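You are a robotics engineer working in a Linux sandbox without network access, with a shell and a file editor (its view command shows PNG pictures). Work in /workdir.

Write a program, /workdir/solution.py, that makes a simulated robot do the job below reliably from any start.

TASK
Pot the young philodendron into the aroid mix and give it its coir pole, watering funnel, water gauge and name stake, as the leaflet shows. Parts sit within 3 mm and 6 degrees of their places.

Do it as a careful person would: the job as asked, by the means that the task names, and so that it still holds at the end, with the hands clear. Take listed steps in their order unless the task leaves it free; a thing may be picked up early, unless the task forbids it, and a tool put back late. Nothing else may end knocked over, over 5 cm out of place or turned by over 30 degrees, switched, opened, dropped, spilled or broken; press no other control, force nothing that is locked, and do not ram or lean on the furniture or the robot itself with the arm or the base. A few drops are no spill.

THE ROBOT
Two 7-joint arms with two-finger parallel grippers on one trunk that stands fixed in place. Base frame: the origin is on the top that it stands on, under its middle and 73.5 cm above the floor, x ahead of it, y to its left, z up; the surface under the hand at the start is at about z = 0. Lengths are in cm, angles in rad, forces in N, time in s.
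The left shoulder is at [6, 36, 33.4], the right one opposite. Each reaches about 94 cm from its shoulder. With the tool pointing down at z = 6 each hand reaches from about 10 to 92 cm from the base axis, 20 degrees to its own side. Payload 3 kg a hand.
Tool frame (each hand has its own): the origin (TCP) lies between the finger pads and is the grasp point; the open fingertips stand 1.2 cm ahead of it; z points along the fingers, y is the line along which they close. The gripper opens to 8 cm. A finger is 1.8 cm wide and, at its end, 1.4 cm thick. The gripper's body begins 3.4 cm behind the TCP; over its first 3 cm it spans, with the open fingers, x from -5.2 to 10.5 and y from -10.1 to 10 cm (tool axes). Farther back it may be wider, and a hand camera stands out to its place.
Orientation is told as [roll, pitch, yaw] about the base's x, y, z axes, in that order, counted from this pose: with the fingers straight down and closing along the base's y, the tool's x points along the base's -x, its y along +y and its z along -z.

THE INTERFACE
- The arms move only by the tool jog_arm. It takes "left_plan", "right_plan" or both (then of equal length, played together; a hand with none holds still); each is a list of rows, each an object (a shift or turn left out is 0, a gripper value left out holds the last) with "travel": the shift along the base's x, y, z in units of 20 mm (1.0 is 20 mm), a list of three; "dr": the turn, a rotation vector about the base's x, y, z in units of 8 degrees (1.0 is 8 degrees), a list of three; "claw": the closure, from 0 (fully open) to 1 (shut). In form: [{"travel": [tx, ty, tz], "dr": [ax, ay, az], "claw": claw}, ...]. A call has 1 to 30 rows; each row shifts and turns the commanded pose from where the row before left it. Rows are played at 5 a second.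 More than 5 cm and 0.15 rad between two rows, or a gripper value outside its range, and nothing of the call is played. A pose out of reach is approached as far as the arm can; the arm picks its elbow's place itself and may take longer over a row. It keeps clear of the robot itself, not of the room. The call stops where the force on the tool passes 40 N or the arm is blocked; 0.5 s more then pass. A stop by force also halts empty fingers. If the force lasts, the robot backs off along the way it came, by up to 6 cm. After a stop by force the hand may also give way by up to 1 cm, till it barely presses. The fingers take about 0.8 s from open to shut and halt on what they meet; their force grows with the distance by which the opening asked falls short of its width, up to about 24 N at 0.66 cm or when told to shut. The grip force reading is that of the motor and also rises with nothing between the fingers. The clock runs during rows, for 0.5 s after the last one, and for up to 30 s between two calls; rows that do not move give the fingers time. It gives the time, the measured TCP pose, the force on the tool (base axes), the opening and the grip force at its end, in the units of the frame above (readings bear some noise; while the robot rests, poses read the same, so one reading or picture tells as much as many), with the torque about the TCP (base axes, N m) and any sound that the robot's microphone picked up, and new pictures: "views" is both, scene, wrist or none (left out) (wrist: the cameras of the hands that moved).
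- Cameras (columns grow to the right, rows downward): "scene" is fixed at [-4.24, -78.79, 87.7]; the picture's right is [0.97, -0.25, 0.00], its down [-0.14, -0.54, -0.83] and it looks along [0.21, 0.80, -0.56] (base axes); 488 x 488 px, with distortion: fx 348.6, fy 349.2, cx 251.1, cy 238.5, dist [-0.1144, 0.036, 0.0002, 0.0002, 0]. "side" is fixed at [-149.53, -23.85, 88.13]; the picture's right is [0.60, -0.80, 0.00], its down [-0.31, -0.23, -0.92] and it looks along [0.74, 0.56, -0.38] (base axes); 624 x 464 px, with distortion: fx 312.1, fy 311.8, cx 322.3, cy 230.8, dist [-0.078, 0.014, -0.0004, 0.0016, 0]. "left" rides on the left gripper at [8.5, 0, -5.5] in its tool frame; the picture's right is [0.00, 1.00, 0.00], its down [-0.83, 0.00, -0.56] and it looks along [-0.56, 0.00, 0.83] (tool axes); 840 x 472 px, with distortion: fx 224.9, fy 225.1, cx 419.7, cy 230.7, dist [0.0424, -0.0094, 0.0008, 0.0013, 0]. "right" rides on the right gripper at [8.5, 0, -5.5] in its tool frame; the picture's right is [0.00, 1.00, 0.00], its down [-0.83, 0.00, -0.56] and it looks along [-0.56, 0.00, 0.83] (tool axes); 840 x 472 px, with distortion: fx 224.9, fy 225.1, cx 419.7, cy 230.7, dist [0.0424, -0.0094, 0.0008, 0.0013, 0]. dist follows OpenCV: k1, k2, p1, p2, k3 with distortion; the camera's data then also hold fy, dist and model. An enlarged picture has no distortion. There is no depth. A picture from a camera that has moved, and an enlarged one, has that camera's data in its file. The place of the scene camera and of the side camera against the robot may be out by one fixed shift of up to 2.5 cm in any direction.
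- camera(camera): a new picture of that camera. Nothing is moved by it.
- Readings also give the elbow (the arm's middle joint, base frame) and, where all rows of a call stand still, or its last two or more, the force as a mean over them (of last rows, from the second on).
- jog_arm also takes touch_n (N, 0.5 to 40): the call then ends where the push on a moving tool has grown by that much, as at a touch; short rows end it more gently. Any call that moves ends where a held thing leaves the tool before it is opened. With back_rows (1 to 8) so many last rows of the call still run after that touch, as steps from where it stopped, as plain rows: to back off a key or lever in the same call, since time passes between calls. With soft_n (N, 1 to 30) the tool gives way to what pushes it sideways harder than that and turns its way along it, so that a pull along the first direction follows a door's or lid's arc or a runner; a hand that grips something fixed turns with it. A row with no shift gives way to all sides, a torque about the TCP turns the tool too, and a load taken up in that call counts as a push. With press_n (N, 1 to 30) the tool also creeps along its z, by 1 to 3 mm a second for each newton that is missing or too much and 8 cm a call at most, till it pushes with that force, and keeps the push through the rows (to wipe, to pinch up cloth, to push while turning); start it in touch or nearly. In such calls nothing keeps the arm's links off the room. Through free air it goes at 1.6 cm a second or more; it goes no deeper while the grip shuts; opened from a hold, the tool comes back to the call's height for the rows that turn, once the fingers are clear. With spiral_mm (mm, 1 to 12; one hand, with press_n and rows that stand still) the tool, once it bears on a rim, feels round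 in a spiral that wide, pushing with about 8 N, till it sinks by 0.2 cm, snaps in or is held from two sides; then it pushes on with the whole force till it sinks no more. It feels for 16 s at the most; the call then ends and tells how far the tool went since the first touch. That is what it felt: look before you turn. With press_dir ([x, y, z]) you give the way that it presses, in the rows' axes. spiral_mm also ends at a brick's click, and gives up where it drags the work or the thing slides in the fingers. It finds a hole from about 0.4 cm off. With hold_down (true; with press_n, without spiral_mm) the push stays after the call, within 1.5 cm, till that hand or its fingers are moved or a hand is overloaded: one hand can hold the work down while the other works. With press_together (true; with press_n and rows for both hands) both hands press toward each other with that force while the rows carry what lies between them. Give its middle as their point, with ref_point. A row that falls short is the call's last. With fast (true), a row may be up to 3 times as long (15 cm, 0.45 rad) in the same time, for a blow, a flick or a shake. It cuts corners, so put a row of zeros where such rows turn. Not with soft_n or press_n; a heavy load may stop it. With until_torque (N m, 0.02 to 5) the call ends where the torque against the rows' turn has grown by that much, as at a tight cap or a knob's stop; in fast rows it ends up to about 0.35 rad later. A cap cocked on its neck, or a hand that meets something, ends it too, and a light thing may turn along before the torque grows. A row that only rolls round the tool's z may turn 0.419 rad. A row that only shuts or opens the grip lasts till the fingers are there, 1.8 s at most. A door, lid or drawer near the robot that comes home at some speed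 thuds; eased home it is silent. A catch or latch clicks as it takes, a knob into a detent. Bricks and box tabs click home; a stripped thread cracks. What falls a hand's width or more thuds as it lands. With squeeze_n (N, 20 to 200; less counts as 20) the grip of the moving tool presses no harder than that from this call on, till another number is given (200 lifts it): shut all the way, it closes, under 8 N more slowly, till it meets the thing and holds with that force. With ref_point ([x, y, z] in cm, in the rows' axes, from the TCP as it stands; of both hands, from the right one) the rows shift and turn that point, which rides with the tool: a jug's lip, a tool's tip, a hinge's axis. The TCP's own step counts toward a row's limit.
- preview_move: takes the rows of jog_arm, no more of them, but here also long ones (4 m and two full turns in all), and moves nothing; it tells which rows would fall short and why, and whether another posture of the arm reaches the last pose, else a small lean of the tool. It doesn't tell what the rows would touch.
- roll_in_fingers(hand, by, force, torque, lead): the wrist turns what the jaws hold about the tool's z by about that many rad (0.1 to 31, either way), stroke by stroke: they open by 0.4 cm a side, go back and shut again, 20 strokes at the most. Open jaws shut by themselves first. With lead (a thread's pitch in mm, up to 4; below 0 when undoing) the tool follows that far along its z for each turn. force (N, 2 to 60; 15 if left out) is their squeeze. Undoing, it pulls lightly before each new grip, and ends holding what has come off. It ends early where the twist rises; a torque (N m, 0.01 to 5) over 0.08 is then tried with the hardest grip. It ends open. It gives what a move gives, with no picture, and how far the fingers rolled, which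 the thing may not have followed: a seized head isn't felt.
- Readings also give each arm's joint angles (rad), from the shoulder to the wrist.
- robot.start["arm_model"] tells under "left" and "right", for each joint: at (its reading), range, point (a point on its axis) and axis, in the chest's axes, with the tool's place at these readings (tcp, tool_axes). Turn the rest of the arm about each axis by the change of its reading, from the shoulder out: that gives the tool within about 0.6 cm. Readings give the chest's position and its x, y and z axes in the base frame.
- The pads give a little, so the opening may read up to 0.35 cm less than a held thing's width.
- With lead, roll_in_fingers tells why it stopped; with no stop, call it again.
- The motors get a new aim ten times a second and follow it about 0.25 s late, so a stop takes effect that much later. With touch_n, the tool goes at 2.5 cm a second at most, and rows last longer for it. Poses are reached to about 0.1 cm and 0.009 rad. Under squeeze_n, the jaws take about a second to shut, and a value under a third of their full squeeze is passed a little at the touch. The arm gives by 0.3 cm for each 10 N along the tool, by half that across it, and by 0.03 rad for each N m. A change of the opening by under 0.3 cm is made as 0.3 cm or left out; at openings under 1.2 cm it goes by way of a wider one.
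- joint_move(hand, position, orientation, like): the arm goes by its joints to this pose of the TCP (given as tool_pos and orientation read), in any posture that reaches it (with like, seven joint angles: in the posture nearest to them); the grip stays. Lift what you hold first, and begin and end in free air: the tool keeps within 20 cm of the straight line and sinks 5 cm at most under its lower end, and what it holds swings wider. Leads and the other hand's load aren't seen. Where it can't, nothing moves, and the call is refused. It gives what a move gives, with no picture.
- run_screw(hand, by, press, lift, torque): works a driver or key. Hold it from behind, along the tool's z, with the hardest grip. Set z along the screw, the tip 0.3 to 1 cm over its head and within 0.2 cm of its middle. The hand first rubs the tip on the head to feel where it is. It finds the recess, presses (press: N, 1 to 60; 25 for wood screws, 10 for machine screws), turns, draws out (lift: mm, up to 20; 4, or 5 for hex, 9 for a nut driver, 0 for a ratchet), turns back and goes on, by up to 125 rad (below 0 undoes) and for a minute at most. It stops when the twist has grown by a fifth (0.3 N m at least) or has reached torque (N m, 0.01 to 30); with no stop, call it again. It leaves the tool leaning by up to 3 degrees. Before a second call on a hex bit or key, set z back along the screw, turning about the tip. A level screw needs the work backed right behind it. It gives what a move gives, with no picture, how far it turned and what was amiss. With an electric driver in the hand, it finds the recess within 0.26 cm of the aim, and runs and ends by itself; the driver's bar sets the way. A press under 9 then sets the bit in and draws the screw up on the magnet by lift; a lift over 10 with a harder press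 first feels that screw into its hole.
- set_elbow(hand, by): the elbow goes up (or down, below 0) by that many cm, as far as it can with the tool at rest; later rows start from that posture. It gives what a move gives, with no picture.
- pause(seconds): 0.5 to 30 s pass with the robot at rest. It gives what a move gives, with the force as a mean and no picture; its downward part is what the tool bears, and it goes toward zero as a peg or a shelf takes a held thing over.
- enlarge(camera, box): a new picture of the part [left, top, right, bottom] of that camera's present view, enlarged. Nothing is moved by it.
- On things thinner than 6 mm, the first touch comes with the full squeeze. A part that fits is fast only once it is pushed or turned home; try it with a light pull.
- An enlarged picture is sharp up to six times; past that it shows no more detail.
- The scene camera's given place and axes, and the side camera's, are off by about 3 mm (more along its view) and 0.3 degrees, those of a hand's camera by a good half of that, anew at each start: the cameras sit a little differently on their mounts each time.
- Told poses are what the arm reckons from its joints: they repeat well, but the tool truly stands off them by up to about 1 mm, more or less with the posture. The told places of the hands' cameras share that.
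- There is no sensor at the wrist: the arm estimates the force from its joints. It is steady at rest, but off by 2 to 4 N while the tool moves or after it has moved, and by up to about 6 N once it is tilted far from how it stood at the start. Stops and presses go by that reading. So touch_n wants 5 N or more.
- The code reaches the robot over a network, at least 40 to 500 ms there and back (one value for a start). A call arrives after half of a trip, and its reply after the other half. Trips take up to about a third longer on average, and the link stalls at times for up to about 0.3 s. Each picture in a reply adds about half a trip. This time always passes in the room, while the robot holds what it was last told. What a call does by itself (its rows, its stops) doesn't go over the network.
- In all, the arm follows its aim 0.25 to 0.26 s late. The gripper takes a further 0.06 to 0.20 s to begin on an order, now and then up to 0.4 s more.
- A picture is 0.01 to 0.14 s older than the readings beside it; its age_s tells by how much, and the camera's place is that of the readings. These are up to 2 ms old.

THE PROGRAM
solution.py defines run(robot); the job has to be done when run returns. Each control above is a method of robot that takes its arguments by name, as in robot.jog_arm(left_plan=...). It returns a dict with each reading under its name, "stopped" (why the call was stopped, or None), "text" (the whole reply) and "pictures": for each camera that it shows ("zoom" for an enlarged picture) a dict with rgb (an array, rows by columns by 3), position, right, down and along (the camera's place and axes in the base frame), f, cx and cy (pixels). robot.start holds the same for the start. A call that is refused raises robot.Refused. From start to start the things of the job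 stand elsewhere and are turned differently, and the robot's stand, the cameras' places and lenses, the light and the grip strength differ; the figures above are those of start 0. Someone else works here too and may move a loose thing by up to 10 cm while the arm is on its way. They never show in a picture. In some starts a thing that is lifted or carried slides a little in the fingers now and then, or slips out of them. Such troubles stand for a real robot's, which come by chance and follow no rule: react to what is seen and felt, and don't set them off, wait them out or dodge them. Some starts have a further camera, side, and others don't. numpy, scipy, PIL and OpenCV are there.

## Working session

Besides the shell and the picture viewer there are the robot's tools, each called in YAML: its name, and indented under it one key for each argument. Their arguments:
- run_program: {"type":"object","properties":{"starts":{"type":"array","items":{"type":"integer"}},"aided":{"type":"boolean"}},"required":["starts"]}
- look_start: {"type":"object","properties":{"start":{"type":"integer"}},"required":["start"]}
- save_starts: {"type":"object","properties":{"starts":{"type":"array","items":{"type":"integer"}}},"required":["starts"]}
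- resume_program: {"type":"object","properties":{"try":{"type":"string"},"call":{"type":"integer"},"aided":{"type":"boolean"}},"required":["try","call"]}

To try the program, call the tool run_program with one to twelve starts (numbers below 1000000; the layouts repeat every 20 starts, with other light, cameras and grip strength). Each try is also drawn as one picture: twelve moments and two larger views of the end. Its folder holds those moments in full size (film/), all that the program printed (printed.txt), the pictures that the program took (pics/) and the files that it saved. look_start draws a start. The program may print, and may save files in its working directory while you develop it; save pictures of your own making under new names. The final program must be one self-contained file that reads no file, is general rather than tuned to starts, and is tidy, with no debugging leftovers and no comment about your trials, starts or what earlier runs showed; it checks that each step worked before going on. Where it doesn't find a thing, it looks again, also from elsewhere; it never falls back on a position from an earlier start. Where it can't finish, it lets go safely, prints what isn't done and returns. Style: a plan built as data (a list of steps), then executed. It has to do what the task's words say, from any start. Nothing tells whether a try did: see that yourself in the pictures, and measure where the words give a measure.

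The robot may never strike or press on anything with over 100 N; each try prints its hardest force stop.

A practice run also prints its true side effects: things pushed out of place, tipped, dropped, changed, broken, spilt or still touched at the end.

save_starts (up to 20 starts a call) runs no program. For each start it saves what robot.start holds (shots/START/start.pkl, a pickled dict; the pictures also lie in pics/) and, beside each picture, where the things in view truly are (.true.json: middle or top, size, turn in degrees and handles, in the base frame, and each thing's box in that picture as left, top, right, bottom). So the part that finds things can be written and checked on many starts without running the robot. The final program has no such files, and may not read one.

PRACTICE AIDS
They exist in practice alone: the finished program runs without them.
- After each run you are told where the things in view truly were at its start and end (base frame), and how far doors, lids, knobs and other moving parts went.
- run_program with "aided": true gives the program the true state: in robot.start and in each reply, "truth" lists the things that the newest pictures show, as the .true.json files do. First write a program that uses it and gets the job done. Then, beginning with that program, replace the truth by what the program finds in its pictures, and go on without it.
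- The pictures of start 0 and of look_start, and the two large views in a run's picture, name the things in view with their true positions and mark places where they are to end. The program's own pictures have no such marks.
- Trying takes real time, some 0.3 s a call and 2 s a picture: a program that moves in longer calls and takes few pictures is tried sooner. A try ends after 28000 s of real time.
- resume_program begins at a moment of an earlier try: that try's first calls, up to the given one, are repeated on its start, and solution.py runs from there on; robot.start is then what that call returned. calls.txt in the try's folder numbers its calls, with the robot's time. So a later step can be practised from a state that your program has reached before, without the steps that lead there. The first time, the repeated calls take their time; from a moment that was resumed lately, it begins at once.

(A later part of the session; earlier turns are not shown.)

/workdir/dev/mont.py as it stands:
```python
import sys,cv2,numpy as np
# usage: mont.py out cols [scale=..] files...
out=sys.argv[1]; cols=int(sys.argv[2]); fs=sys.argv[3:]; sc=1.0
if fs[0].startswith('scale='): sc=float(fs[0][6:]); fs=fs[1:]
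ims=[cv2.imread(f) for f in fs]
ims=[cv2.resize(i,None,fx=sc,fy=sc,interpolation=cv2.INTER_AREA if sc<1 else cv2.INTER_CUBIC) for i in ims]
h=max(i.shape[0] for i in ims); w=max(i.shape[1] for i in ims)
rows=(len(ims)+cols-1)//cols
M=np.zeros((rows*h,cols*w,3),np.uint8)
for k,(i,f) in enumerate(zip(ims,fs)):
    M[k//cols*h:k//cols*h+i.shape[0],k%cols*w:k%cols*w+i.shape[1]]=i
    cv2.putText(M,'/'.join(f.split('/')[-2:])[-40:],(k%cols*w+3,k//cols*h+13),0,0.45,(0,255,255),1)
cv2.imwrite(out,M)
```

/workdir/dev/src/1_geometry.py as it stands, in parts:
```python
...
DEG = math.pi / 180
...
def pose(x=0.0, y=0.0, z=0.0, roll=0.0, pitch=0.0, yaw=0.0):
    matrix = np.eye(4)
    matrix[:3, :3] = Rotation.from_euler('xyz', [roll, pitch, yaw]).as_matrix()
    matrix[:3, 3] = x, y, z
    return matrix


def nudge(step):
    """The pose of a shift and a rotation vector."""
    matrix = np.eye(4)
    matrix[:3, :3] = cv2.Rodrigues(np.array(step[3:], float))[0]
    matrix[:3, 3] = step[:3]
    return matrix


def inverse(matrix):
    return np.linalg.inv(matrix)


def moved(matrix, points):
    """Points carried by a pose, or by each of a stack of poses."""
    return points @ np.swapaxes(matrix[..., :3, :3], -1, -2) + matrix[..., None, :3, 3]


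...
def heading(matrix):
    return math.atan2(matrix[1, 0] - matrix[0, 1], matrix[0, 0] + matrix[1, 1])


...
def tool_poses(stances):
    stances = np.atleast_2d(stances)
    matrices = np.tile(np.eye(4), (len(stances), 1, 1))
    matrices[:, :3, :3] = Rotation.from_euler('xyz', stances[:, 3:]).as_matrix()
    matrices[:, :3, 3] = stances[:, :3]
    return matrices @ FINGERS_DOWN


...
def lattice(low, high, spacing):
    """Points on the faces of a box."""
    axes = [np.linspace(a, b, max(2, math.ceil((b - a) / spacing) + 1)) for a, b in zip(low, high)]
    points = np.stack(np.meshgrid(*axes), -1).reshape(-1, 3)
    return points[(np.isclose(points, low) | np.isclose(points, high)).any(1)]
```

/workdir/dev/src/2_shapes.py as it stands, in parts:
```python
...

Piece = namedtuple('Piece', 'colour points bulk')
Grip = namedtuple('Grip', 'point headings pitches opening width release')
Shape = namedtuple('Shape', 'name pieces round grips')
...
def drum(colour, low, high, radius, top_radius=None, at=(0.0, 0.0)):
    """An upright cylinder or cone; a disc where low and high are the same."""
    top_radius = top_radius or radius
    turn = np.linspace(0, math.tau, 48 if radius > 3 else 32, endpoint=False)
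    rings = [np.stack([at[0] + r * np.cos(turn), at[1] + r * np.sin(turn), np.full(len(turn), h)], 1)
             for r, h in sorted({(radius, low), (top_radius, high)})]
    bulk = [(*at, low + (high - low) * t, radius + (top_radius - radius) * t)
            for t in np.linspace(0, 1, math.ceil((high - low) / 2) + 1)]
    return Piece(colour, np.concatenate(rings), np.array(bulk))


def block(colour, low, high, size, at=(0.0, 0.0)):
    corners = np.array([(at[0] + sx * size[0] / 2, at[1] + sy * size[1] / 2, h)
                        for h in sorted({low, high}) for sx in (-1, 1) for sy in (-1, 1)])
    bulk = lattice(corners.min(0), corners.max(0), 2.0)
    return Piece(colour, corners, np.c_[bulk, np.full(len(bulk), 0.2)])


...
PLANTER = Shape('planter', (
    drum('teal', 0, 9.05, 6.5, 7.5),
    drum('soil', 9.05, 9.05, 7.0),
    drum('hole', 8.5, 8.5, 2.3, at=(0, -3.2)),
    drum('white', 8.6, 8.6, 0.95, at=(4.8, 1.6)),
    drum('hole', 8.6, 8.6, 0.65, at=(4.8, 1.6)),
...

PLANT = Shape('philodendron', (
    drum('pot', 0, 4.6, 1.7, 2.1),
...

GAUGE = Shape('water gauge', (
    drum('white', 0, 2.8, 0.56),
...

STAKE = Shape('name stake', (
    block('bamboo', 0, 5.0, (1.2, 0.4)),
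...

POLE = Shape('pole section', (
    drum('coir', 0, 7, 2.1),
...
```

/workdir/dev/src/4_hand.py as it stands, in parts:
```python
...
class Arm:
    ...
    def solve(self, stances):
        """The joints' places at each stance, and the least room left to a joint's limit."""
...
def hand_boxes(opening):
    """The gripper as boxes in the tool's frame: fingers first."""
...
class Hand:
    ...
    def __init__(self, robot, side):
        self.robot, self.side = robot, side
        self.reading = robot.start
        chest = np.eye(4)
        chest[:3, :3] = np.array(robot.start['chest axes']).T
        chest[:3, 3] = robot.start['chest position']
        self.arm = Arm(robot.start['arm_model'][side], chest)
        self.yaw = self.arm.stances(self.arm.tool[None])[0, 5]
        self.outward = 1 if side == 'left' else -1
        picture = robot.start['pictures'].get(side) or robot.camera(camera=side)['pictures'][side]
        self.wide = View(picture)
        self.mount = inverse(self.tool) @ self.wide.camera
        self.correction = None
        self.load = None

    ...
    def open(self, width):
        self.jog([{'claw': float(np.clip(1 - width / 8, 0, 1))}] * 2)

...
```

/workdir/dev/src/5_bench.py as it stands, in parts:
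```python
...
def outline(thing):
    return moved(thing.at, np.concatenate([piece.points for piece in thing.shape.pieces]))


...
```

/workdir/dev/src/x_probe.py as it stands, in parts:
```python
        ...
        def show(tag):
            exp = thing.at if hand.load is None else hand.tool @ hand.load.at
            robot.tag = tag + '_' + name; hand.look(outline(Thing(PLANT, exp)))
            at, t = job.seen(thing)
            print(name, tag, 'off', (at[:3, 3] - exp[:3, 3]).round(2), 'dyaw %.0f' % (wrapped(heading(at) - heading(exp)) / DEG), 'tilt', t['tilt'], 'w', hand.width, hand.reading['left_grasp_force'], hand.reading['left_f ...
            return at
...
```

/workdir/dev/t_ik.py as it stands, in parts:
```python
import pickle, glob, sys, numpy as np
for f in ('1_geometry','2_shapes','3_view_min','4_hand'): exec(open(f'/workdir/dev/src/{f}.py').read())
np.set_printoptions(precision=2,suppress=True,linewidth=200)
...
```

```bash
cd /workdir; python - <<'E'
import pickle,numpy as np,glob
for s,side,key in ((1,'right','pole'),(3,'left','gauge'),(7,'left','gauge')):
    L=pickle.load(open(f'/workdir/runs/015_start{s}/log.pkl','rb'))
    n=0
    for tag,o in L:
        if tag in ('high_'+key,'near_'+key) and n<6:
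            n+=1; print(s,tag,o['time'],o[side+'_tool_pos'],o[side+'_orientation'],o[side+'_force'],o[side+'_gripper_width'],(o['stopped'] or '')[:30])
    for t in ('high','near','done'):
        f=sorted(glob.glob(f'/workdir/runs/015_start{s}/d*_{t}_{key}.pkl'))[0]; d=pickle.load(open(f,'rb'))
        print('  ',f[-22:],[(x['centre'],x['yaw'],x['tilt']) for x in d['truth'] if 'planter' in x['name'] or (key in x['name'] and x['centre'][2]>8)])
E
cd runs; python ../dev/mont.py ../view/a.png 3 scale=0.62 $(ls 015_start1/d*_{over,near,done}_pole.png | sort | head -3) 015_start3/d*_{over,near,done}_gauge.png 015_start7/d*_{over,near,done}_gauge.png
```

```text
1 high_pole 232.3 [38.53, -11.54, 18.88] [0.002, 0.178, 0.785] [-0.1, 1.0, 1.3] 4.16 
1 high_pole 233.4 [38.53, -11.53, 18.91] [0.002, 0.176, 0.785] [-0.3, 1.1, 1.2] 4.16 
1 near_pole 235.5 [38.47, -11.47, 17.8] [0.002, 0.178, 0.785] [-0.3, -0.2, 0.5] 4.16 stopped in row 7 (right hand):
1 near_pole 253.9 [38.83, -11.41, 15.59] [-0.014, 0.167, 0.752] [-0.1, 0.0, 5.3] 4.12 
1 near_pole 255.5 [38.84, -11.43, 15.58] [-0.014, 0.167, 0.752] [-1.6, 0.9, 1.6] 5.62 
1 near_pole 257.4 [38.67, -11.39, 21.36] [-0.005, 0.173, 0.754] [-2.0, 0.0, -1.5] 5.62 
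   rt1/d034_high_pole.pkl [([38.4, -11.5, 18.9], 172.0, 0), ([35.0, -11.5, 6.4], -90.0, 0)]
   rt1/d035_near_pole.pkl [([38.5, -11.6, 17.2], 171.0, 0), ([35.0, -11.5, 6.4], -90.0, 0)]
   rt1/d036_done_pole.pkl [([38.7, -11.6, 14.4], 176.0, 0), ([35.3, -11.4, 6.4], -93.0, 0)]
3 high_gauge 219.9 [31.63, -1.29, 16.76] [0.0, 0.525, -1.308] [-3.2, 1.1, -1.2] 1.54 
3 high_gauge 221.3 [31.63, -1.3, 16.77] [0.0, 0.525, -1.308] [-3.2, 1.1, -1.3] 1.54 
3 near_gauge 224.2 [31.58, -1.31, 15.76] [0.0, 0.525, -1.309] [-2.3, 0.6, 0.9] 1.54 stopped in row 7 (left hand): 
3 near_gauge 243.7 [31.45, -1.36, 12.93] [0.002, 0.518, -1.318] [-5.7, -5.4, 8.2] 1.54 
3 near_gauge 245.6 [31.45, -1.35, 12.93] [0.002, 0.518, -1.318] [-2.0, 0.8, 0.9] 2.95 
3 near_gauge 247.9 [31.51, -0.96, 18.59] [-0.004, 0.525, -1.302] [-2.0, 0.2, -0.9] 2.95 
   t3/d025_high_gauge.pkl [([31.6, -1.3, 15.9], -93.0, 0), ([30.0, 3.5, 6.4], -90.0, 0)]
   t3/d026_near_gauge.pkl [([31.7, -1.3, 14.2], -93.0, 0), ([30.0, 3.5, 6.4], -90.0, 0)]
   t3/d027_done_gauge.pkl [([31.5, -1.5, 10.6], -82.0, 0), ([30.4, 3.4, 6.4], -97.0, 0)]
7 high_gauge 171.9 [31.61, -1.27, 16.79] [0.002, 0.695, 0.263] [-1.2, 0.2, 0.6] 1.54 
7 high_gauge 173.0 [31.61, -1.26, 16.81] [0.002, 0.695, 0.263] [-1.1, 0.1, 0.6] 1.54 
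7 near_gauge 176.7 [31.64, -1.3, 13.12] [0.002, 0.695, 0.262] [-3.2, -0.3, 2.6] 1.54 
7 near_gauge 177.8 [31.63, -1.27, 12.96] [0.002, 0.695, 0.262] [-1.1, -0.7, -0.6] 3.06 
7 near_gauge 179.8 [31.68, -1.25, 18.99] [0.002, 0.695, 0.262] [-2.1, 0.5, -3.7] 3.06 
7 near_gauge 180.9 [31.67, -1.26, 18.97] [0.002, 0.695, 0.262] [-2.1, 0.4, -3.7] 3.06 
   t7/d023_high_gauge.pkl [([31.6, -1.3, 16.0], -56.0, 0), ([29.9, 3.5, 6.4], -90.0, 0)]
   t7/d024_near_gauge.pkl [([31.6, -1.3, 14.3], -56.0, 0), ([29.9, 3.5, 6.4], -90.0, 0)]
   t7/d025_done_gauge.pkl [([31.6, -1.3, 10.6], -56.0, 0), ([30.0, 3.5, 6.4], -90.0, 0)]
```

View /workdir/view/a.png

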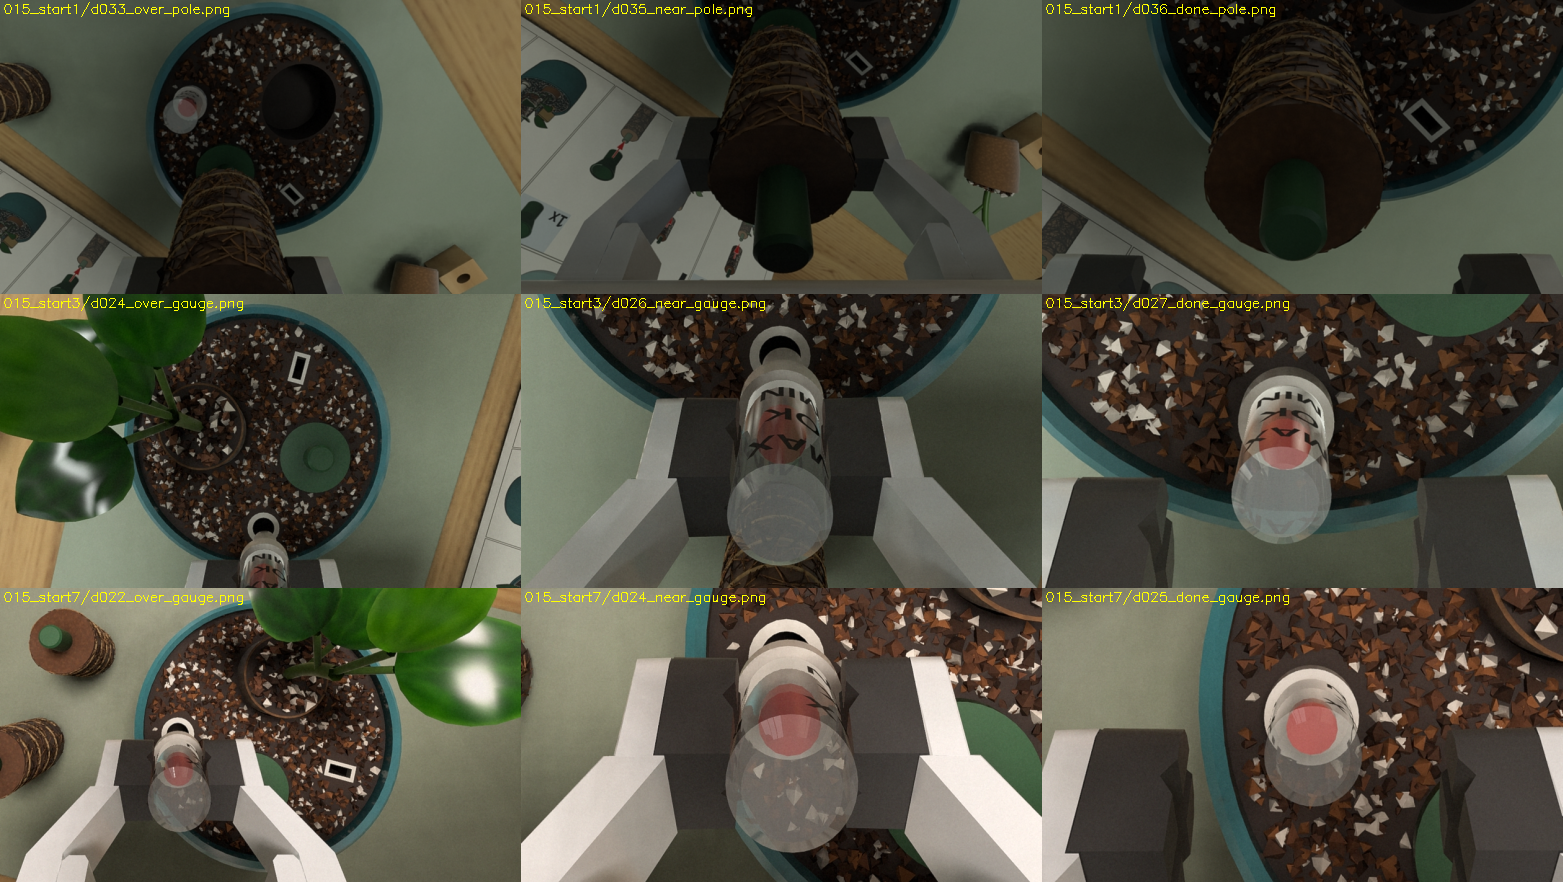

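```bash
cd /workdir/dev/src; cat > 3_vision.py <<'E'


# ---------------------------------------------------------------- seeing

COLOURS = {}


def camera_pose(picture):
    matrix = np.eye(4)
    matrix[:3, :3] = np.stack([picture['right'], picture['down'], picture['along']], 1)
    matrix[:3, 3] = picture['position']
    return matrix


def fill(canvas, pixels, value):
    """Paints the convex hull of some pixels and gives the indices of its corners."""
    pixels = np.clip(pixels, -4000, 4000).astype(np.float32)
    corners = cv2.convexHull(pixels, returnPoints=False)[:, 0]
    cv2.fillConvexPoly(canvas, np.round(pixels[corners] * 16).astype(np.int32), value, shift=4)
    return corners


class View:
    """An enlarged picture from a hand's camera."""

    def __init__(self, picture, hand):
        self.hand = hand
        self.told = camera_pose(picture)
        self.focal = picture['f']
        self.centre = np.array([picture['cx'], picture['cy']])
        self.rgb = picture['rgb'].astype(np.float32)
        self.hidden = np.zeros(self.rgb.shape[:2], np.uint8)
        for low, high in hand_boxes(hand.width)[:5]:
            corners = lattice(np.maximum(low, (-9, -99, -6)), high, 99)
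            fill(self.hidden, self.pixels(moved(inverse(hand.mount @ hand.correction), corners)), 1)
        self.hidden = cv2.dilate(self.hidden, np.ones((5, 5), np.uint8), iterations=1 + int(self.focal / 300))

    @property
    def camera(self):
        return self.told @ self.hand.correction

    def pixels(self, points):
        """Where points given in the camera's axes show."""
        return points[..., :2] / np.maximum(points[..., 2:], 0.5) * self.focal + self.centre

    def cover(self, things):
        """Leaves out the part of the picture that these things take up."""
        for thing in things:
            seen = inverse(self.camera) @ thing.at
            mask = np.zeros_like(self.hidden)
            for piece in thing.shape.pieces:
                points = moved(seen, piece.points)
                if points[:, 2].min() > 1:
                    fill(mask, self.pixels(points), 1)
            self.hidden = self.hidden | cv2.dilate(mask, np.ones((7, 7), np.uint8))
        return self

    def paint(self, shape, seen, shrink=1):
        """A map of which piece shows where (counted from 1), and each piece's outline."""
        eye = inverse(seen)[2, 3]
        order = sorted(range(len(shape.pieces)), key=lambda i: (
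            shape.pieces[i].colour != 'clear', i if shape.pieces[i].points[-1, 2] < eye else 99 - i))
        labels = np.zeros([size // shrink for size in self.hidden.shape], np.uint8)
        outlines = {}
        for i in order:
            points = shape.pieces[i].points
            pixels = (self.pixels(moved(seen, points)) + 0.5) / shrink - 0.5
            outlines[i] = points[fill(labels, pixels, i + 1)]
        return labels, outlines

    def contour(self, shape, seen):
        """Points of the thing on the edges that should show, with their pixels and normals."""
        labels, outlines = self.paint(shape, seen)
        colours = np.array([''] + [piece.colour for piece in shape.pieces])
        rank = np.zeros(len(colours), int)
        rank[np.array(list(outlines)) + 1] = np.arange(1, len(colours))
        size = np.array(labels.shape[::-1])
        found = []
        for i, corners in outlines.items():
            if not shape.pieces[i].sharp or len(corners) < 3:
                continue
            ring = np.r_[corners, corners[:1]]
            sides = np.diff(self.pixels(moved(seen, ring)), axis=0)
            lengths = np.linalg.norm(sides, axis=1) + 1e-9
            ends = np.cumsum(lengths)
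            along = np.linspace(0, ends[-1], int(np.clip(ends[-1] / 5, 24, 150)), endpoint=False) + 0.1
            side = np.minimum(np.searchsorted(ends, along), len(ends) - 1)
            share = 1 - (ends[side] - along) / lengths[side]
            points = ring[side] + share[:, None] * (ring[side + 1] - ring[side])
            pixels = self.pixels(moved(seen, points))
            normals = sides[side][:, ::-1] * (1, -1) / lengths[side, None]
            keep = ((pixels > 4) & (pixels < size - 5)).all(1)
            points, pixels, normals = points[keep], pixels[keep], normals[keep]
            inner, outer = (np.round(pixels + step * normals).astype(int).T[::-1] for step in (-1.5, 2.5))
            inside, outside = labels[tuple(inner)], labels[tuple(outer)]
            keep = (inside == i + 1) & (rank[outside] < rank[i + 1]) & (colours[outside] != colours[i + 1])
            keep &= self.hidden[tuple(outer)] + self.hidden[tuple(inner)] == 0
            found.append(np.c_[points, pixels, normals, np.full(len(points), i)][keep])
        return np.split(np.concatenate(found + [np.zeros((0, 8))]), (3, 5, 7), axis=1)

    def edges(self, pixels, normals, reach):
        """How far out along each normal the picture's edge lies, and how clear it is."""
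        step = max(0.5, reach / 8)
        across = np.arange(-13, 14) * step
        tangents = normals[:, ::-1] * (1, -1)
        spots = (pixels[:, None, None] + across[:, None, None] * normals[:, None, None]
                 + np.arange(-3, 4)[:, None] * max(1.0, step * 0.7) * tangents[:, None, None])
        spots = spots.reshape(len(pixels), -1, 2).astype(np.float32)
        smooth = cv2.GaussianBlur(self.rgb, (0, 0), max(0.7, step * 0.7))
        profile = cv2.remap(smooth, spots, None, cv2.INTER_LINEAR, borderMode=cv2.BORDER_REPLICATE)
        profile = np.log(profile.reshape(len(pixels), len(across), 7, 3).mean(2) + 25)
        change = sum(weight * (profile[:, 4 + k:23 + k] - profile[:, 4 - k:23 - k])
                     for k, weight in ((1, 0.3), (2, 0.35), (3, 0.2), (4, 0.1)))
        grey = change.mean(2, keepdims=True)
        strength = np.sqrt(grey[..., 0] ** 2 + 3 * ((change - grey) ** 2).sum(2))
        middle = strength[:, 1:-1]
        peaks = middle * ((middle >= strength[:, :-2]) & (middle >= strength[:, 2:]))
        best = (peaks * np.exp(-0.5 * (across[5:-5] / (0.7 * reach)) ** 2)).argmax(1)
        rows = np.arange(len(pixels))
        before, peak, after = (strength[rows, best + k] for k in range(3))
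        offset = across[5 + best] + step * np.clip(0.5 * (after - before) / (2 * peak - before - after + 1e-6), -1, 1)
        clarity = peaks[rows, best]
        return offset, clarity ** 2 / (clarity ** 2 + 0.08 ** 2)


Fit = namedtuple('Fit', 'values support doubt')


def fit_edges(views, shape, seen, values, spread, reach=0.35, rounds=6):
    """Moves a model's outline onto the edges in the pictures.

    seen(values, view) is the pose of the shape in a view's camera. The values are held near
    their first guess by their spread. Edges are sought within reach (cm), then ever closer.
    """
    first, values, spread = np.array(values, float), np.array(values, float), np.array(spread, float)
    support, normal = 0.0, np.diag(spread ** -2.0)
    for turn in range(rounds):
        slopes, offsets, weights, scales = [], [], [], []
        for view in views:
            now = seen(values, view)
            points, pixels, normals, _ = view.contour(shape, now)
            if len(points) < 5:
                continue
            size = view.focal / np.median(moved(now, points)[:, 2])
            span = max(4.0, size * max(0.09, reach * 0.6 ** turn))
            offset, weight = view.edges(pixels, normals, span)
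            trials = [view.pixels(moved(seen(values + 1e-4 * unit, view), points)) for unit in np.eye(len(values))]
            slopes.append(np.einsum('knd,nd->nk', (np.array(trials) - pixels) / 1e-4, normals))
            offsets.append(offset), weights.append(weight), scales.append(np.full(len(offset), span / 4))
        if not slopes:
            return Fit(values, 0.0, spread)
        slopes, offsets, weights, scales = map(np.concatenate, (slopes, offsets, weights, scales))
        change = np.zeros(len(values))
        for widen in (3, 2, 1.5, 1, 1, 1):
            trust = weights / (1 + ((offsets - slopes @ change) / (scales * widen)) ** 2) ** 1.5
            rows = slopes * (trust / scales ** 2 / 4)[:, None]
            normal = rows.T @ slopes + np.diag(spread ** -2.0)
            change = np.linalg.solve(normal, rows.T @ offsets + (first - values) / spread ** 2)
        values += change
        support = float(trust.mean())
    return Fit(values, support, np.sqrt(np.diag(np.linalg.inv(normal))))
E
python - <<'E'
s=open('2_shapes.py').read()
s=s.replace("Piece = namedtuple('Piece', 'colour points bulk')","Piece = namedtuple('Piece', 'colour points bulk sharp', defaults=(True,))")
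s=s.replace("    drum('teal', 0, 9.05, 6.5, 7.5),\n","    drum('glaze', 0, 9.05, 6.5, 7.5)._replace(sharp=False),\n    drum('teal', 9.05, 9.05, 7.5),\n")
s=s.replace("for r, h in sorted({(radius, low), (top_radius, high)})]","for h, r in sorted({(low, radius), (high, top_radius)})]")
open('2_shapes.py','w').write(s)
E
cd /workdir; cat > dev/data.py <<'E'
import pickle, glob, sys, os, time, numpy as np
SRC='/workdir/dev/src/'
for f in ('1_geometry','2_shapes','3_vision','4_hand'): exec(compile(open(f'{SRC}{f}.py').read(),f,'exec'))
np.set_printoptions(precision=3,suppress=True,linewidth=200)
NAMES = {'planter': ('planter', (0, 0, 5.5)), 'philodendron': ('philodendron', (-0.33, -1.83, 7.6)),
         'water gauge': ('gauge', (0, 0, 3.9)), 'name stake': ('stake', (0, 0, 3.55)),
         'pole section': ('pole', (0, 0, 4.5)), 'funnel': ('funnel', (0, 0, 2.4))}
class H: pass
_H={}
CAL=pickle.load(open('/workdir/dev/cal.pkl','rb')) if os.path.exists('/workdir/dev/cal.pkl') else {}
def hand_of(run, side):
    if (run,side) not in _H:
        h=H(); h.side=side; h.mount=None; h.correction=np.eye(4); h.white=None
        if (run,side) in CAL: h.correction=nudge(CAL[run,side]['mount']); h.white=CAL[run,side].get('white')
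        _H[run,side]=h
    return _H[run,side]
def load(f):
    f=f[:-4]; d=pickle.load(open(f+'.pkl','rb')); pic=dict(d['meta']); pic['rgb']=cv2.imread(f+'.png')[...,::-1]
    side=d['side']; run=f.split('/')[-2]; h=hand_of(run,side); r=d['reading']
    h.width=r[side+'_gripper_width']; tool=tool_poses(np.r_[r[side+'_tool_pos'],r[side+'_orientation']])[0]
    if h.mount is None:
        t=34.2*DEG; h.mount=np.eye(4); h.mount[:3,:3]=[[0,-math.cos(t),-math.sin(t)],[1,0,0],[0,-math.sin(t),math.cos(t)]]
        h.mount[:3,3]=(8.5,0,-5.5) if side=='left' else (8.52,0,-5.34)
    v=View(pic,h); v.truth=d['truth']; v.name='/'.join(f.split('/')[-2:]); v.tool=v.told@inverse(h.mount); v.width=h.width; v.run=run; v.side=side; v.pic=pic
    return v
def true(v, shape):
    key,c=NAMES[shape.name]; out=[]
    for t in v.truth:
        if key in t['name']:
            at=pose(*t['centre'],yaw=t['yaw']*DEG*(not shape.round))@pose(*(-np.array(c)))
            if t['tilt']<3 and abs(at[2,3]-0.9)<0.11: at[2,3]=0.9
            out.append((at,t))
    return out
def files(pat, runs='*'): return [f for f in sorted(glob.glob(f'/workdir/runs/{runs}/d[0-9]*_{pat}.pkl')) if 'dist' not in pickle.load(open(f,'rb'))['meta']]
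def overlay(v, shape, seen, gain=None, reach=4):
    im=v.rgb[...,::-1]*(gain or 110/max(20,v.rgb.mean())); im=np.clip(im,0,255).astype(np.uint8).copy()
    im[v.hidden>0]=im[v.hidden>0]*0.6+(60,0,0)
    pts,px,n,_=v.contour(shape,seen)
    for p in px: cv2.circle(im,tuple(np.round(p*16).astype(int)),14,(0,255,255),-1,cv2.LINE_AA,4)
    cv2.putText(im,v.name,(3,14),0,0.5,(255,255,0),1)
    return im
def sheet(ims, cols=2, scale=1.0, out='/workdir/view/a.png'):
    ims=[cv2.resize(i,None,fx=scale,fy=scale,interpolation=cv2.INTER_AREA) for i in ims]
    h=max(i.shape[0] for i in ims); w=max(i.shape[1] for i in ims); M=np.zeros(((len(ims)+cols-1)//cols*h,cols*w,3),np.uint8)
    for k,i in enumerate(ims): M[k//cols*h:k//cols*h+i.shape[0],k%cols*w:k%cols*w+i.shape[1]]=i
    cv2.imwrite(out,M)
E
cat > dev/t_cal.py <<'E'
exec(open('/workdir/dev/data.py').read())
ims=[]
runs=sorted({f.split('/')[-2] for f in files('calib_left')})
for run in runs:
    for side in ('left','right'):
        if (run,side) in CAL and len(sys.argv)>1: continue
        hand_of(run,side).correction=np.eye(4)
        V=[load(f) for f in files('calib_'+side,run)]
        if not V: continue
        at=true(V[0],PLANTER)[0][0]
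        def seen(x,v): return inverse(v.told@nudge(x[4:]))@pose(*x[:3],yaw=x[3])
        t0=time.time()
        fit=fit_edges(V,PLANTER,seen,np.r_[at[:3,3],heading(at),np.zeros(6)],[.5,.5,.1,.1,.3,.3,.3,.005,.005,.005],reach=0.6,rounds=8)
        x=fit.values
        print(run,side,'planter',x[:3]-at[:3,3],'%.2f'%((x[3]-heading(at))/DEG),'mount',x[4:7],x[7:]/DEG,'sup %.2f'%fit.support,'%.1fs'%(time.time()-t0))
        CAL.setdefault((run,side),{}).update(mount=x[4:],planter=x[:4])
        if len(ims)<4: ims+=[overlay(V[k],PLANTER,seen(x,V[k])) for k in (1,3)]
pickle.dump(CAL,open('/workdir/dev/cal.pkl','wb'))
if ims: sheet(ims)
E
python dev/t_cal.py
```

```text
012_start0 left planter [ 0.    -0.003  0.178] 0.14 mount [-0.167 -0.002 -0.359] [ 0.139  0.013 -0.093] sup 0.68 0.3s
012_start0 right planter [-0.081  0.172 -0.013] 0.02 mount [0.052 0.163 0.086] [-0.057 -0.157 -0.004] sup 0.68 0.3s
012_start5 left planter [ 0.083 -0.044  0.187] -0.33 mount [ 0.117 -0.04  -0.261] [ 0.166 -0.     0.229] sup 0.69 0.3s
012_start5 right planter [ 0.024  0.048 -0.019] -0.04 mount [ 0.076 -0.149 -0.051] [ 0.024 -0.24  -0.014] sup 0.61 0.3s
015_start1 left planter [-0.11   0.038  0.087] 0.22 mount [-0.063 -0.017 -0.085] [-0.132  0.038 -0.087] sup 0.68 0.3s
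015_start1 right planter [-0.17  -0.025 -0.044] 0.04 mount [-0.061  0.151  0.286] [-0.145 -0.049  0.168] sup 0.66 0.3s
015_start2 left planter [-0.029 -0.012  0.05 ] -0.03 mount [-0.001 -0.082 -0.17 ] [-0.11   0.126  0.043] sup 0.68 0.3s
015_start2 right planter [ 0.052  0.05  -0.087] 0.10 mount [ 0.131  0.022 -0.003] [-0.03   0.114  0.172] sup 0.65 0.3s
015_start3 left planter [-0.098  0.002  0.104] 0.28 mount [0.078 0.021 0.235] [ 0.069  0.204 -0.081] sup 0.69 0.3s
015_start3 right planter [-0.04   0.08   0.097] 0.20 mount [-0.081 -0.083 -0.051] [-0.113  0.028 -0.114] sup 0.71 0.3s
015_start4 left planter [0.01  0.024 0.072] -0.15 mount [-0.096 -0.144 -0.22 ] [-0.221 -0.302  0.048] sup 0.70 0.3s
015_start4 right planter [-0.099  0.017 -0.136] -0.12 mount [ 0.137  0.002 -0.048] [-0.424 -0.177  0.077] sup 0.61 0.3s
015_start6 left planter [-0.06  -0.04   0.099] -0.18 mount [ 0.063  0.04  -0.473] [0.033 0.163 0.068] sup 0.70 0.3s
015_start6 right planter [ 0.023  0.005 -0.008] -0.09 mount [ 0.083 -0.06   0.011] [ 0.104 -0.161  0.245] sup 0.64 0.3s
015_start7 left planter [-0.054  0.031  0.157] 0.02 mount [-0.035  0.126  0.204] [ 0.166 -0.225  0.095] sup 0.69 0.3s
015_start7 right planter [ 0.009 -0.075 -0.109] 0.21 mount [0.015 0.07  0.042] [-0.189 -0.    -0.171] sup 0.61 0.3s
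```

View /workdir/view/a.png

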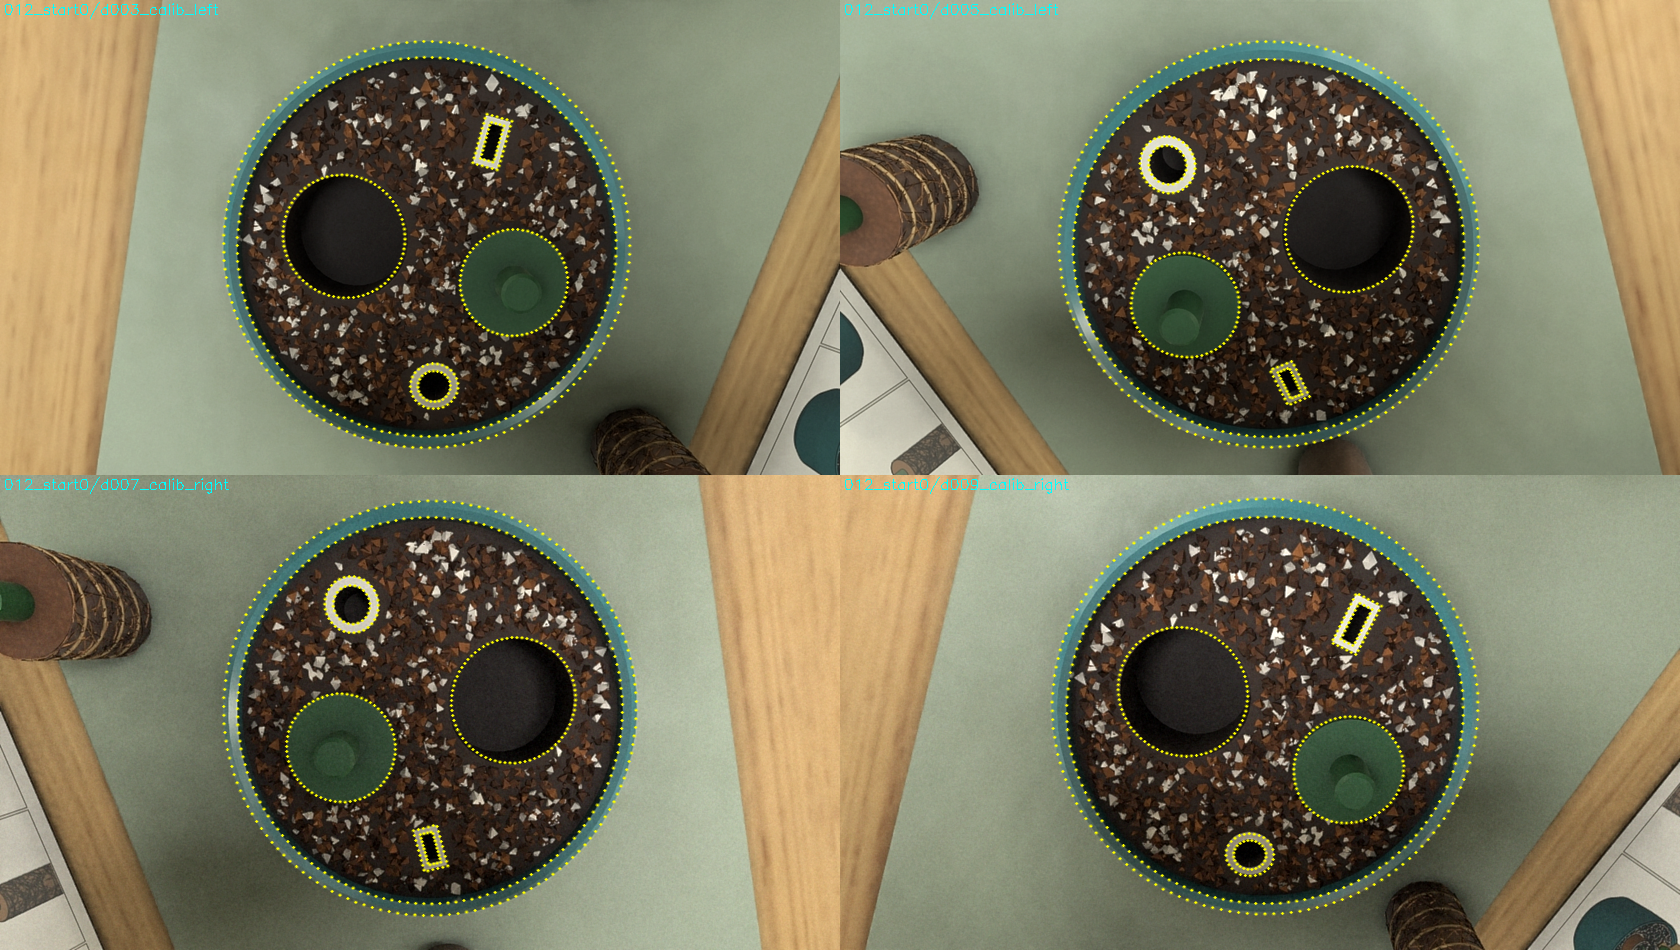

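```bash
cd /workdir; cat > /tmp/a.py <<'E'
exec(open('/workdir/dev/data.py').read())
ims=[]
for f in (files('around_stake','015_start2')[0], files('around_funnel','015_start2')[0],files('near_stake','015_start4')[0],files('hover_stake','015_start4')[0]):
    v=load(f); im=np.clip(v.rgb[...,::-1]*130/v.rgb.mean(),0,255).astype(np.uint8).copy()
    seen=inverse(v.hand.mount@v.hand.correction)
    for s in (-1,1):
        for y in (0,0.9,1.4):
            for z in (1.2,-0.6):
                p=v.pixels(moved(seen,np.array([[0.9,s*(v.width/2+y),z]])))[0]; cv2.circle(im,tuple(p.round().astype(int)),2,(0,255,255),-1)
    print(v.name,v.width,v.focal); ims.append(im)
sheet(ims)
E
python /tmp/a.py
```

```text
015_start2/d029_around_stake 2.3 873.0
015_start2/d061_around_funnel 7.5 528.2
015_start4/d034_near_stake 0.43 832.6
015_start4/d030_hover_stake 2.35 1301.9
```

View /workdir/view/a.png

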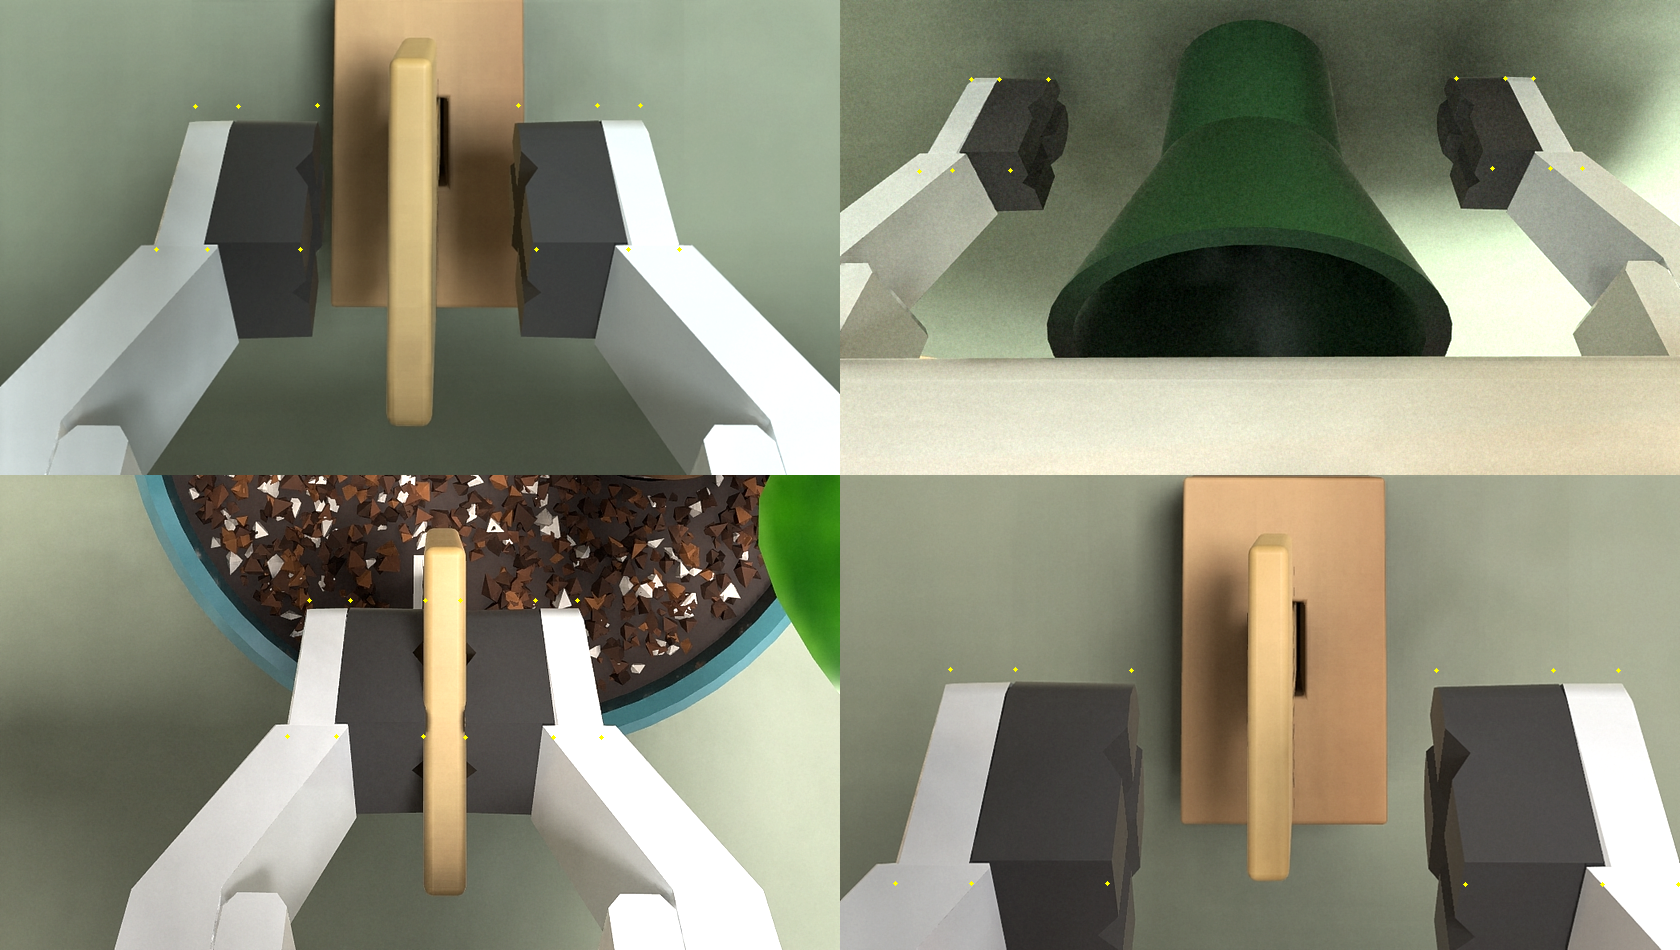

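```bash
cd /workdir; cat > dev/joint.py <<'E'
exec(open('/workdir/dev/data.py').read())
import scipy.sparse as sp, scipy.sparse.linalg as spl
def samples(v, shape, seen, reach):
    """edge samples with vertex indices"""
    pts,px,n,pid=v.contour(shape,seen)
    if len(pts)<5: return None
    pid=pid[:,0].astype(int)
    size=v.focal/np.median(moved(seen,pts)[:,2]); span=max(4.0,size*reach)
    off,w=v.edges(px,n,span)
    _,outl=v.paint(shape,seen); start=np.cumsum([0]+[len(p.points) for p in shape.pieces])
    ia=np.zeros(len(pts),int); ib=ia.copy(); sh=np.zeros(len(pts))
    for i in set(pid):
        P=shape.pieces[i].points; idx=np.array([np.argmin(((P-c)**2).sum(1)) for c in outl[i]]); A=P[idx]; B=P[np.roll(idx,-1)]
        m=np.flatnonzero(pid==i); d=B-A; t=np.clip(((pts[m,None]-A)*d).sum(2)/((d*d).sum(1)+1e-12),0,1)
        k=((A+t[...,None]*d-pts[m,None])**2).sum(2).argmin(1)
        ia[m]=start[i]+idx[k]; ib[m]=start[i]+np.roll(idx,-1)[k]; sh[m]=t[np.arange(len(m)),k]
    return ia,ib,sh[:,None],n,px+off[:,None]*n,w,span/4,pid
class Problem:
    def __init__(s): s.x=[]; s.prior=[]; s.obs=[]
    def var(s,val,sd):
        val=np.atleast_1d(val); i=np.arange(len(s.x),len(s.x)+len(val)); s.x+=list(val); s.prior+=list(np.broadcast_to(sd,val.shape)); return i
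    def add(s,v,make,si,seen,pi): s.obs.append((v,make,si,seen,pi))
    def solve(s,reaches):
        x0=np.array(s.x,float); x=x0.copy() if not hasattr(s,'sol') else s.sol; sd=np.array(s.prior)
        for reach in reaches:
            R=[];C=[];Vv=[];r=[];W=[];S=[];row=0; cache={}; s.info=[]
            for v,make,si,seen,pi in s.obs:
                key=(make,tuple(si))
                if key not in cache:
                    allp=lambda sh: np.concatenate([p.points for p in sh.pieces])
                    sh=make(x[si]); cache[key]=(sh,allp(sh),[allp(make(x[si]+1e-4*u)) for u in np.eye(len(si))])
                shape,P,dP=cache[key]; T=seen(x[pi],v); o=samples(v,shape,T,reach)
                if o is None: continue
                ia,ib,sh,n,tg,w,sc,pid=o
                f=lambda P,T:((v.pixels(moved(T,P[ia]*(1-sh)+P[ib]*sh))-tg)*n).sum(1)
                f0=f(P,T); cols=[(f(Q,T)-f0)/1e-4 for Q in dP]+[(f(P,seen(x[pi]+1e-4*u,v))-f0)/1e-4 for u in np.eye(len(pi))]
                for c,j in zip(cols,np.r_[si,pi].astype(int)): R.append(row+np.arange(len(f0))); C.append(np.full(len(f0),j)); Vv.append(c)
                r.append(f0); W.append(w); S.append(np.full(len(f0),sc)); row+=len(f0)
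                s.info.append((v,pid,f0/(sc*4)*reach,w))
            J=sp.csr_matrix((np.concatenate(Vv),(np.concatenate(R),np.concatenate(C))),shape=(row,len(x))); r,W,S=map(np.concatenate,(r,W,S))
            d=np.zeros(len(x))
            for widen in (2,1.5,1,1):
                t=W/(1+((r+J@d)/(S*widen))**2)**1.5; A=J.T.multiply(t/S**2/4).tocsr()
                d=spl.spsolve((A@J+sp.diags(sd**-2.)).tocsc(),-A@r+(x0-x)/sd**2)
            x=x+d; print('reach',reach,'n',row,'support %.3f'%t.mean(),flush=True)
        s.sol=x; return x
E
cat > dev/t_joint1.py <<'E'
exec(open('/workdir/dev/joint.py').read())
def planter(p):
    return Shape('planter',(drum('glaze',0,p[0],6.5,p[1])._replace(sharp=False),drum('teal',p[0],p[0],p[1]),drum('soil',p[3],p[3],p[2]),
      drum('hole',p[4],p[4],p[5],at=(p[6],p[7])),drum('white',p[8],p[8],p[9],at=(p[10],p[11])),drum('hole',p[8],p[8],p[12],at=(p[10],p[11])),
      block('white',p[13],p[13],(p[14],p[15]),at=(p[16],p[17])),block('hole',p[13],p[13],(p[18],p[19]),at=(p[16],p[17])),
      drum('green',8.5,p[20],p[21],at=(p[22],p[23])),drum('green',9.0,11,0.7,at=(p[22],p[23]))),False,())
_pads={}
def pads(width):
    if width not in _pads:
        def make(p):
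            x1,z1,z0,y1,y2,x0,y3=p
            pts=np.array([(x1,0,z1),(x1,y1,z1),(x1,y2,z0),(x1,0,z0),(x0,y3,z0),(x0,0,z0)])+(0,width/2,0)
            return Shape('pads',tuple(Piece('pad',pts*(1,s,1),None) for s in (-1,1)),False,())
        _pads[width]=make
    return _pads[width]
pr=Problem()
PL=pr.var([9.05,7.5,7.0,9.05,8.5,2.3,0,-3.2,8.6,.95,4.8,1.6,.65,8.6,1.75,.95,-4.7,1.2,1.3,.5,9.0,2.0,0,3.4],[.2]*20+[.2,.2,.2,.2])
PD=pr.var([.87,.95,-.55,.93,.93,-.87,.8],[0.001,.3,.3,.2,.2,.3,.2])
runs=sorted({f.split('/')[-2] for f in files('calib_left')}); M={}; show=[]
for run in runs:
    for side in ('left','right'):
        h=hand_of(run,side); V=[load(f) for f in files('calib_'+side,run)]
        at=true(V[0],PLANTER)[0][0]; c=CAL[run,side]
        m=pr.var(np.zeros(6),[.17]*3+[.003]*3); M[run,side]=m
        for v in V:
            p=pr.var(np.r_[at[:3,3],heading(at)],[.06,.06,.05,.004])
            pr.add(v,planter,PL,lambda x,v: inverse(v.told@nudge(x[4:]))@pose(*x[:3],yaw=x[3]),np.r_[p,m])
        F=[load(f) for f in files('around_*',run)+files('hover_*',run)+files('survey_*',run)]
        F=[v for v in F if v.side==side and v.width>2]
        for v in F:
            v.hidden[:]=0
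            fill(v.hidden,v.pixels(moved(inverse(h.mount@h.correction),lattice((-1.3,-v.width/2-.33,-1),(1.3,v.width/2+.33,1.6),99))),1)
            pr.add(v,pads(v.width),PD,lambda x,v: inverse(v.hand.mount@nudge(x)),m)
        show+=F[2:3]
x=np.array(pr.x)
for k,m in M.items(): x[m]=CAL[k]['mount']
pr.sol=x
x=pr.solve([.4,.3,.2,.12,.08,.08,.06])
print('planter',x[PL]); print('pads',x[PD])
for k,m in M.items(): print(k,x[m][:3],x[m][3:]/DEG); CAL[k]['mount']=x[m]
print('mean',np.mean([x[m] for m in M.values()],0),'sd',np.std([x[m] for m in M.values()],0))
pickle.dump(CAL,open('/workdir/dev/cal.pkl','wb'))
sheet([overlay(v,pads(v.width)(x[PD]),inverse(v.hand.mount@nudge(x[M[v.run,v.side]]))) for v in show[:4]])
E
time python dev/t_joint1.py
```

```text
reach 0.4 n 42128 support 0.885
reach 0.3 n 41825 support 0.918
reach 0.2 n 41837 support 0.894
reach 0.12 n 41845 support 0.857
reach 0.08 n 41844 support 0.848
reach 0.08 n 41837 support 0.848
reach 0.06 n 41837 support 0.843
planter [ 8.838  7.555  7.031  8.863  8.239  2.332  0.    -3.118  8.287  0.97   4.83   1.61   0.612  8.304  1.744  0.959 -4.732  1.203  1.215  0.461  8.696  2.024 -0.002  3.423]
pads [ 0.87   1.148 -0.249  0.937  0.942 -1.113  0.851]
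('012_start0', 'left') [-0.101 -0.214 -0.199] [-0.178 -0.114 -0.017]
('012_start0', 'right') [0.057 0.076 0.134] [-0.195 -0.208 -0.088]
('012_start5', 'left') [ 0.089 -0.154 -0.08 ] [ 0.066  0.085 -0.137]
('012_start5', 'right') [ 0.038 -0.133  0.033] [ 0.126 -0.14  -0.116]
('015_start1', 'left') [-0.014 -0.097  0.092] [-0.194 -0.069  0.061]
('015_start1', 'right') [-0.071  0.149  0.336] [-0.167 -0.048  0.078]
('015_start2', 'left') [ 0.02 -0.19 -0.06] [-0.21  0.09 -0.02]
('015_start2', 'right') [ 0.156  0.102 -0.073] [0.107 0.045 0.151]
('015_start3', 'left') [ 0.101 -0.123  0.443] [-0.1    0.134  0.172]
('015_start3', 'right') [-0.056 -0.104  0.031] [-0.133 -0.069  0.038]
('015_start4', 'left') [-0.126 -0.148 -0.125] [-0.135 -0.201 -0.143]
('015_start4', 'right') [ 0.103  0.089 -0.095] [-0.246 -0.092 -0.057]
('015_start6', 'left') [ 0.096 -0.059 -0.342] [-0.097  0.134 -0.145]
('015_start6', 'right') [ 0.017 -0.056  0.034] [0.112 0.002 0.1  ]
('015_start7', 'left') [-0.117 -0.014  0.4  ] [-0.023 -0.05   0.109]
('015_start7', 'right') [-0.058  0.143  0.043] [-0.004  0.139 -0.071]
mean [ 0.008 -0.046  0.036 -0.001 -0.    -0.   ] sd [0.086 0.117 0.206 0.002 0.002 0.002]
real	0m20.989s
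user	0m19.345s
sys	0m1.931s
```

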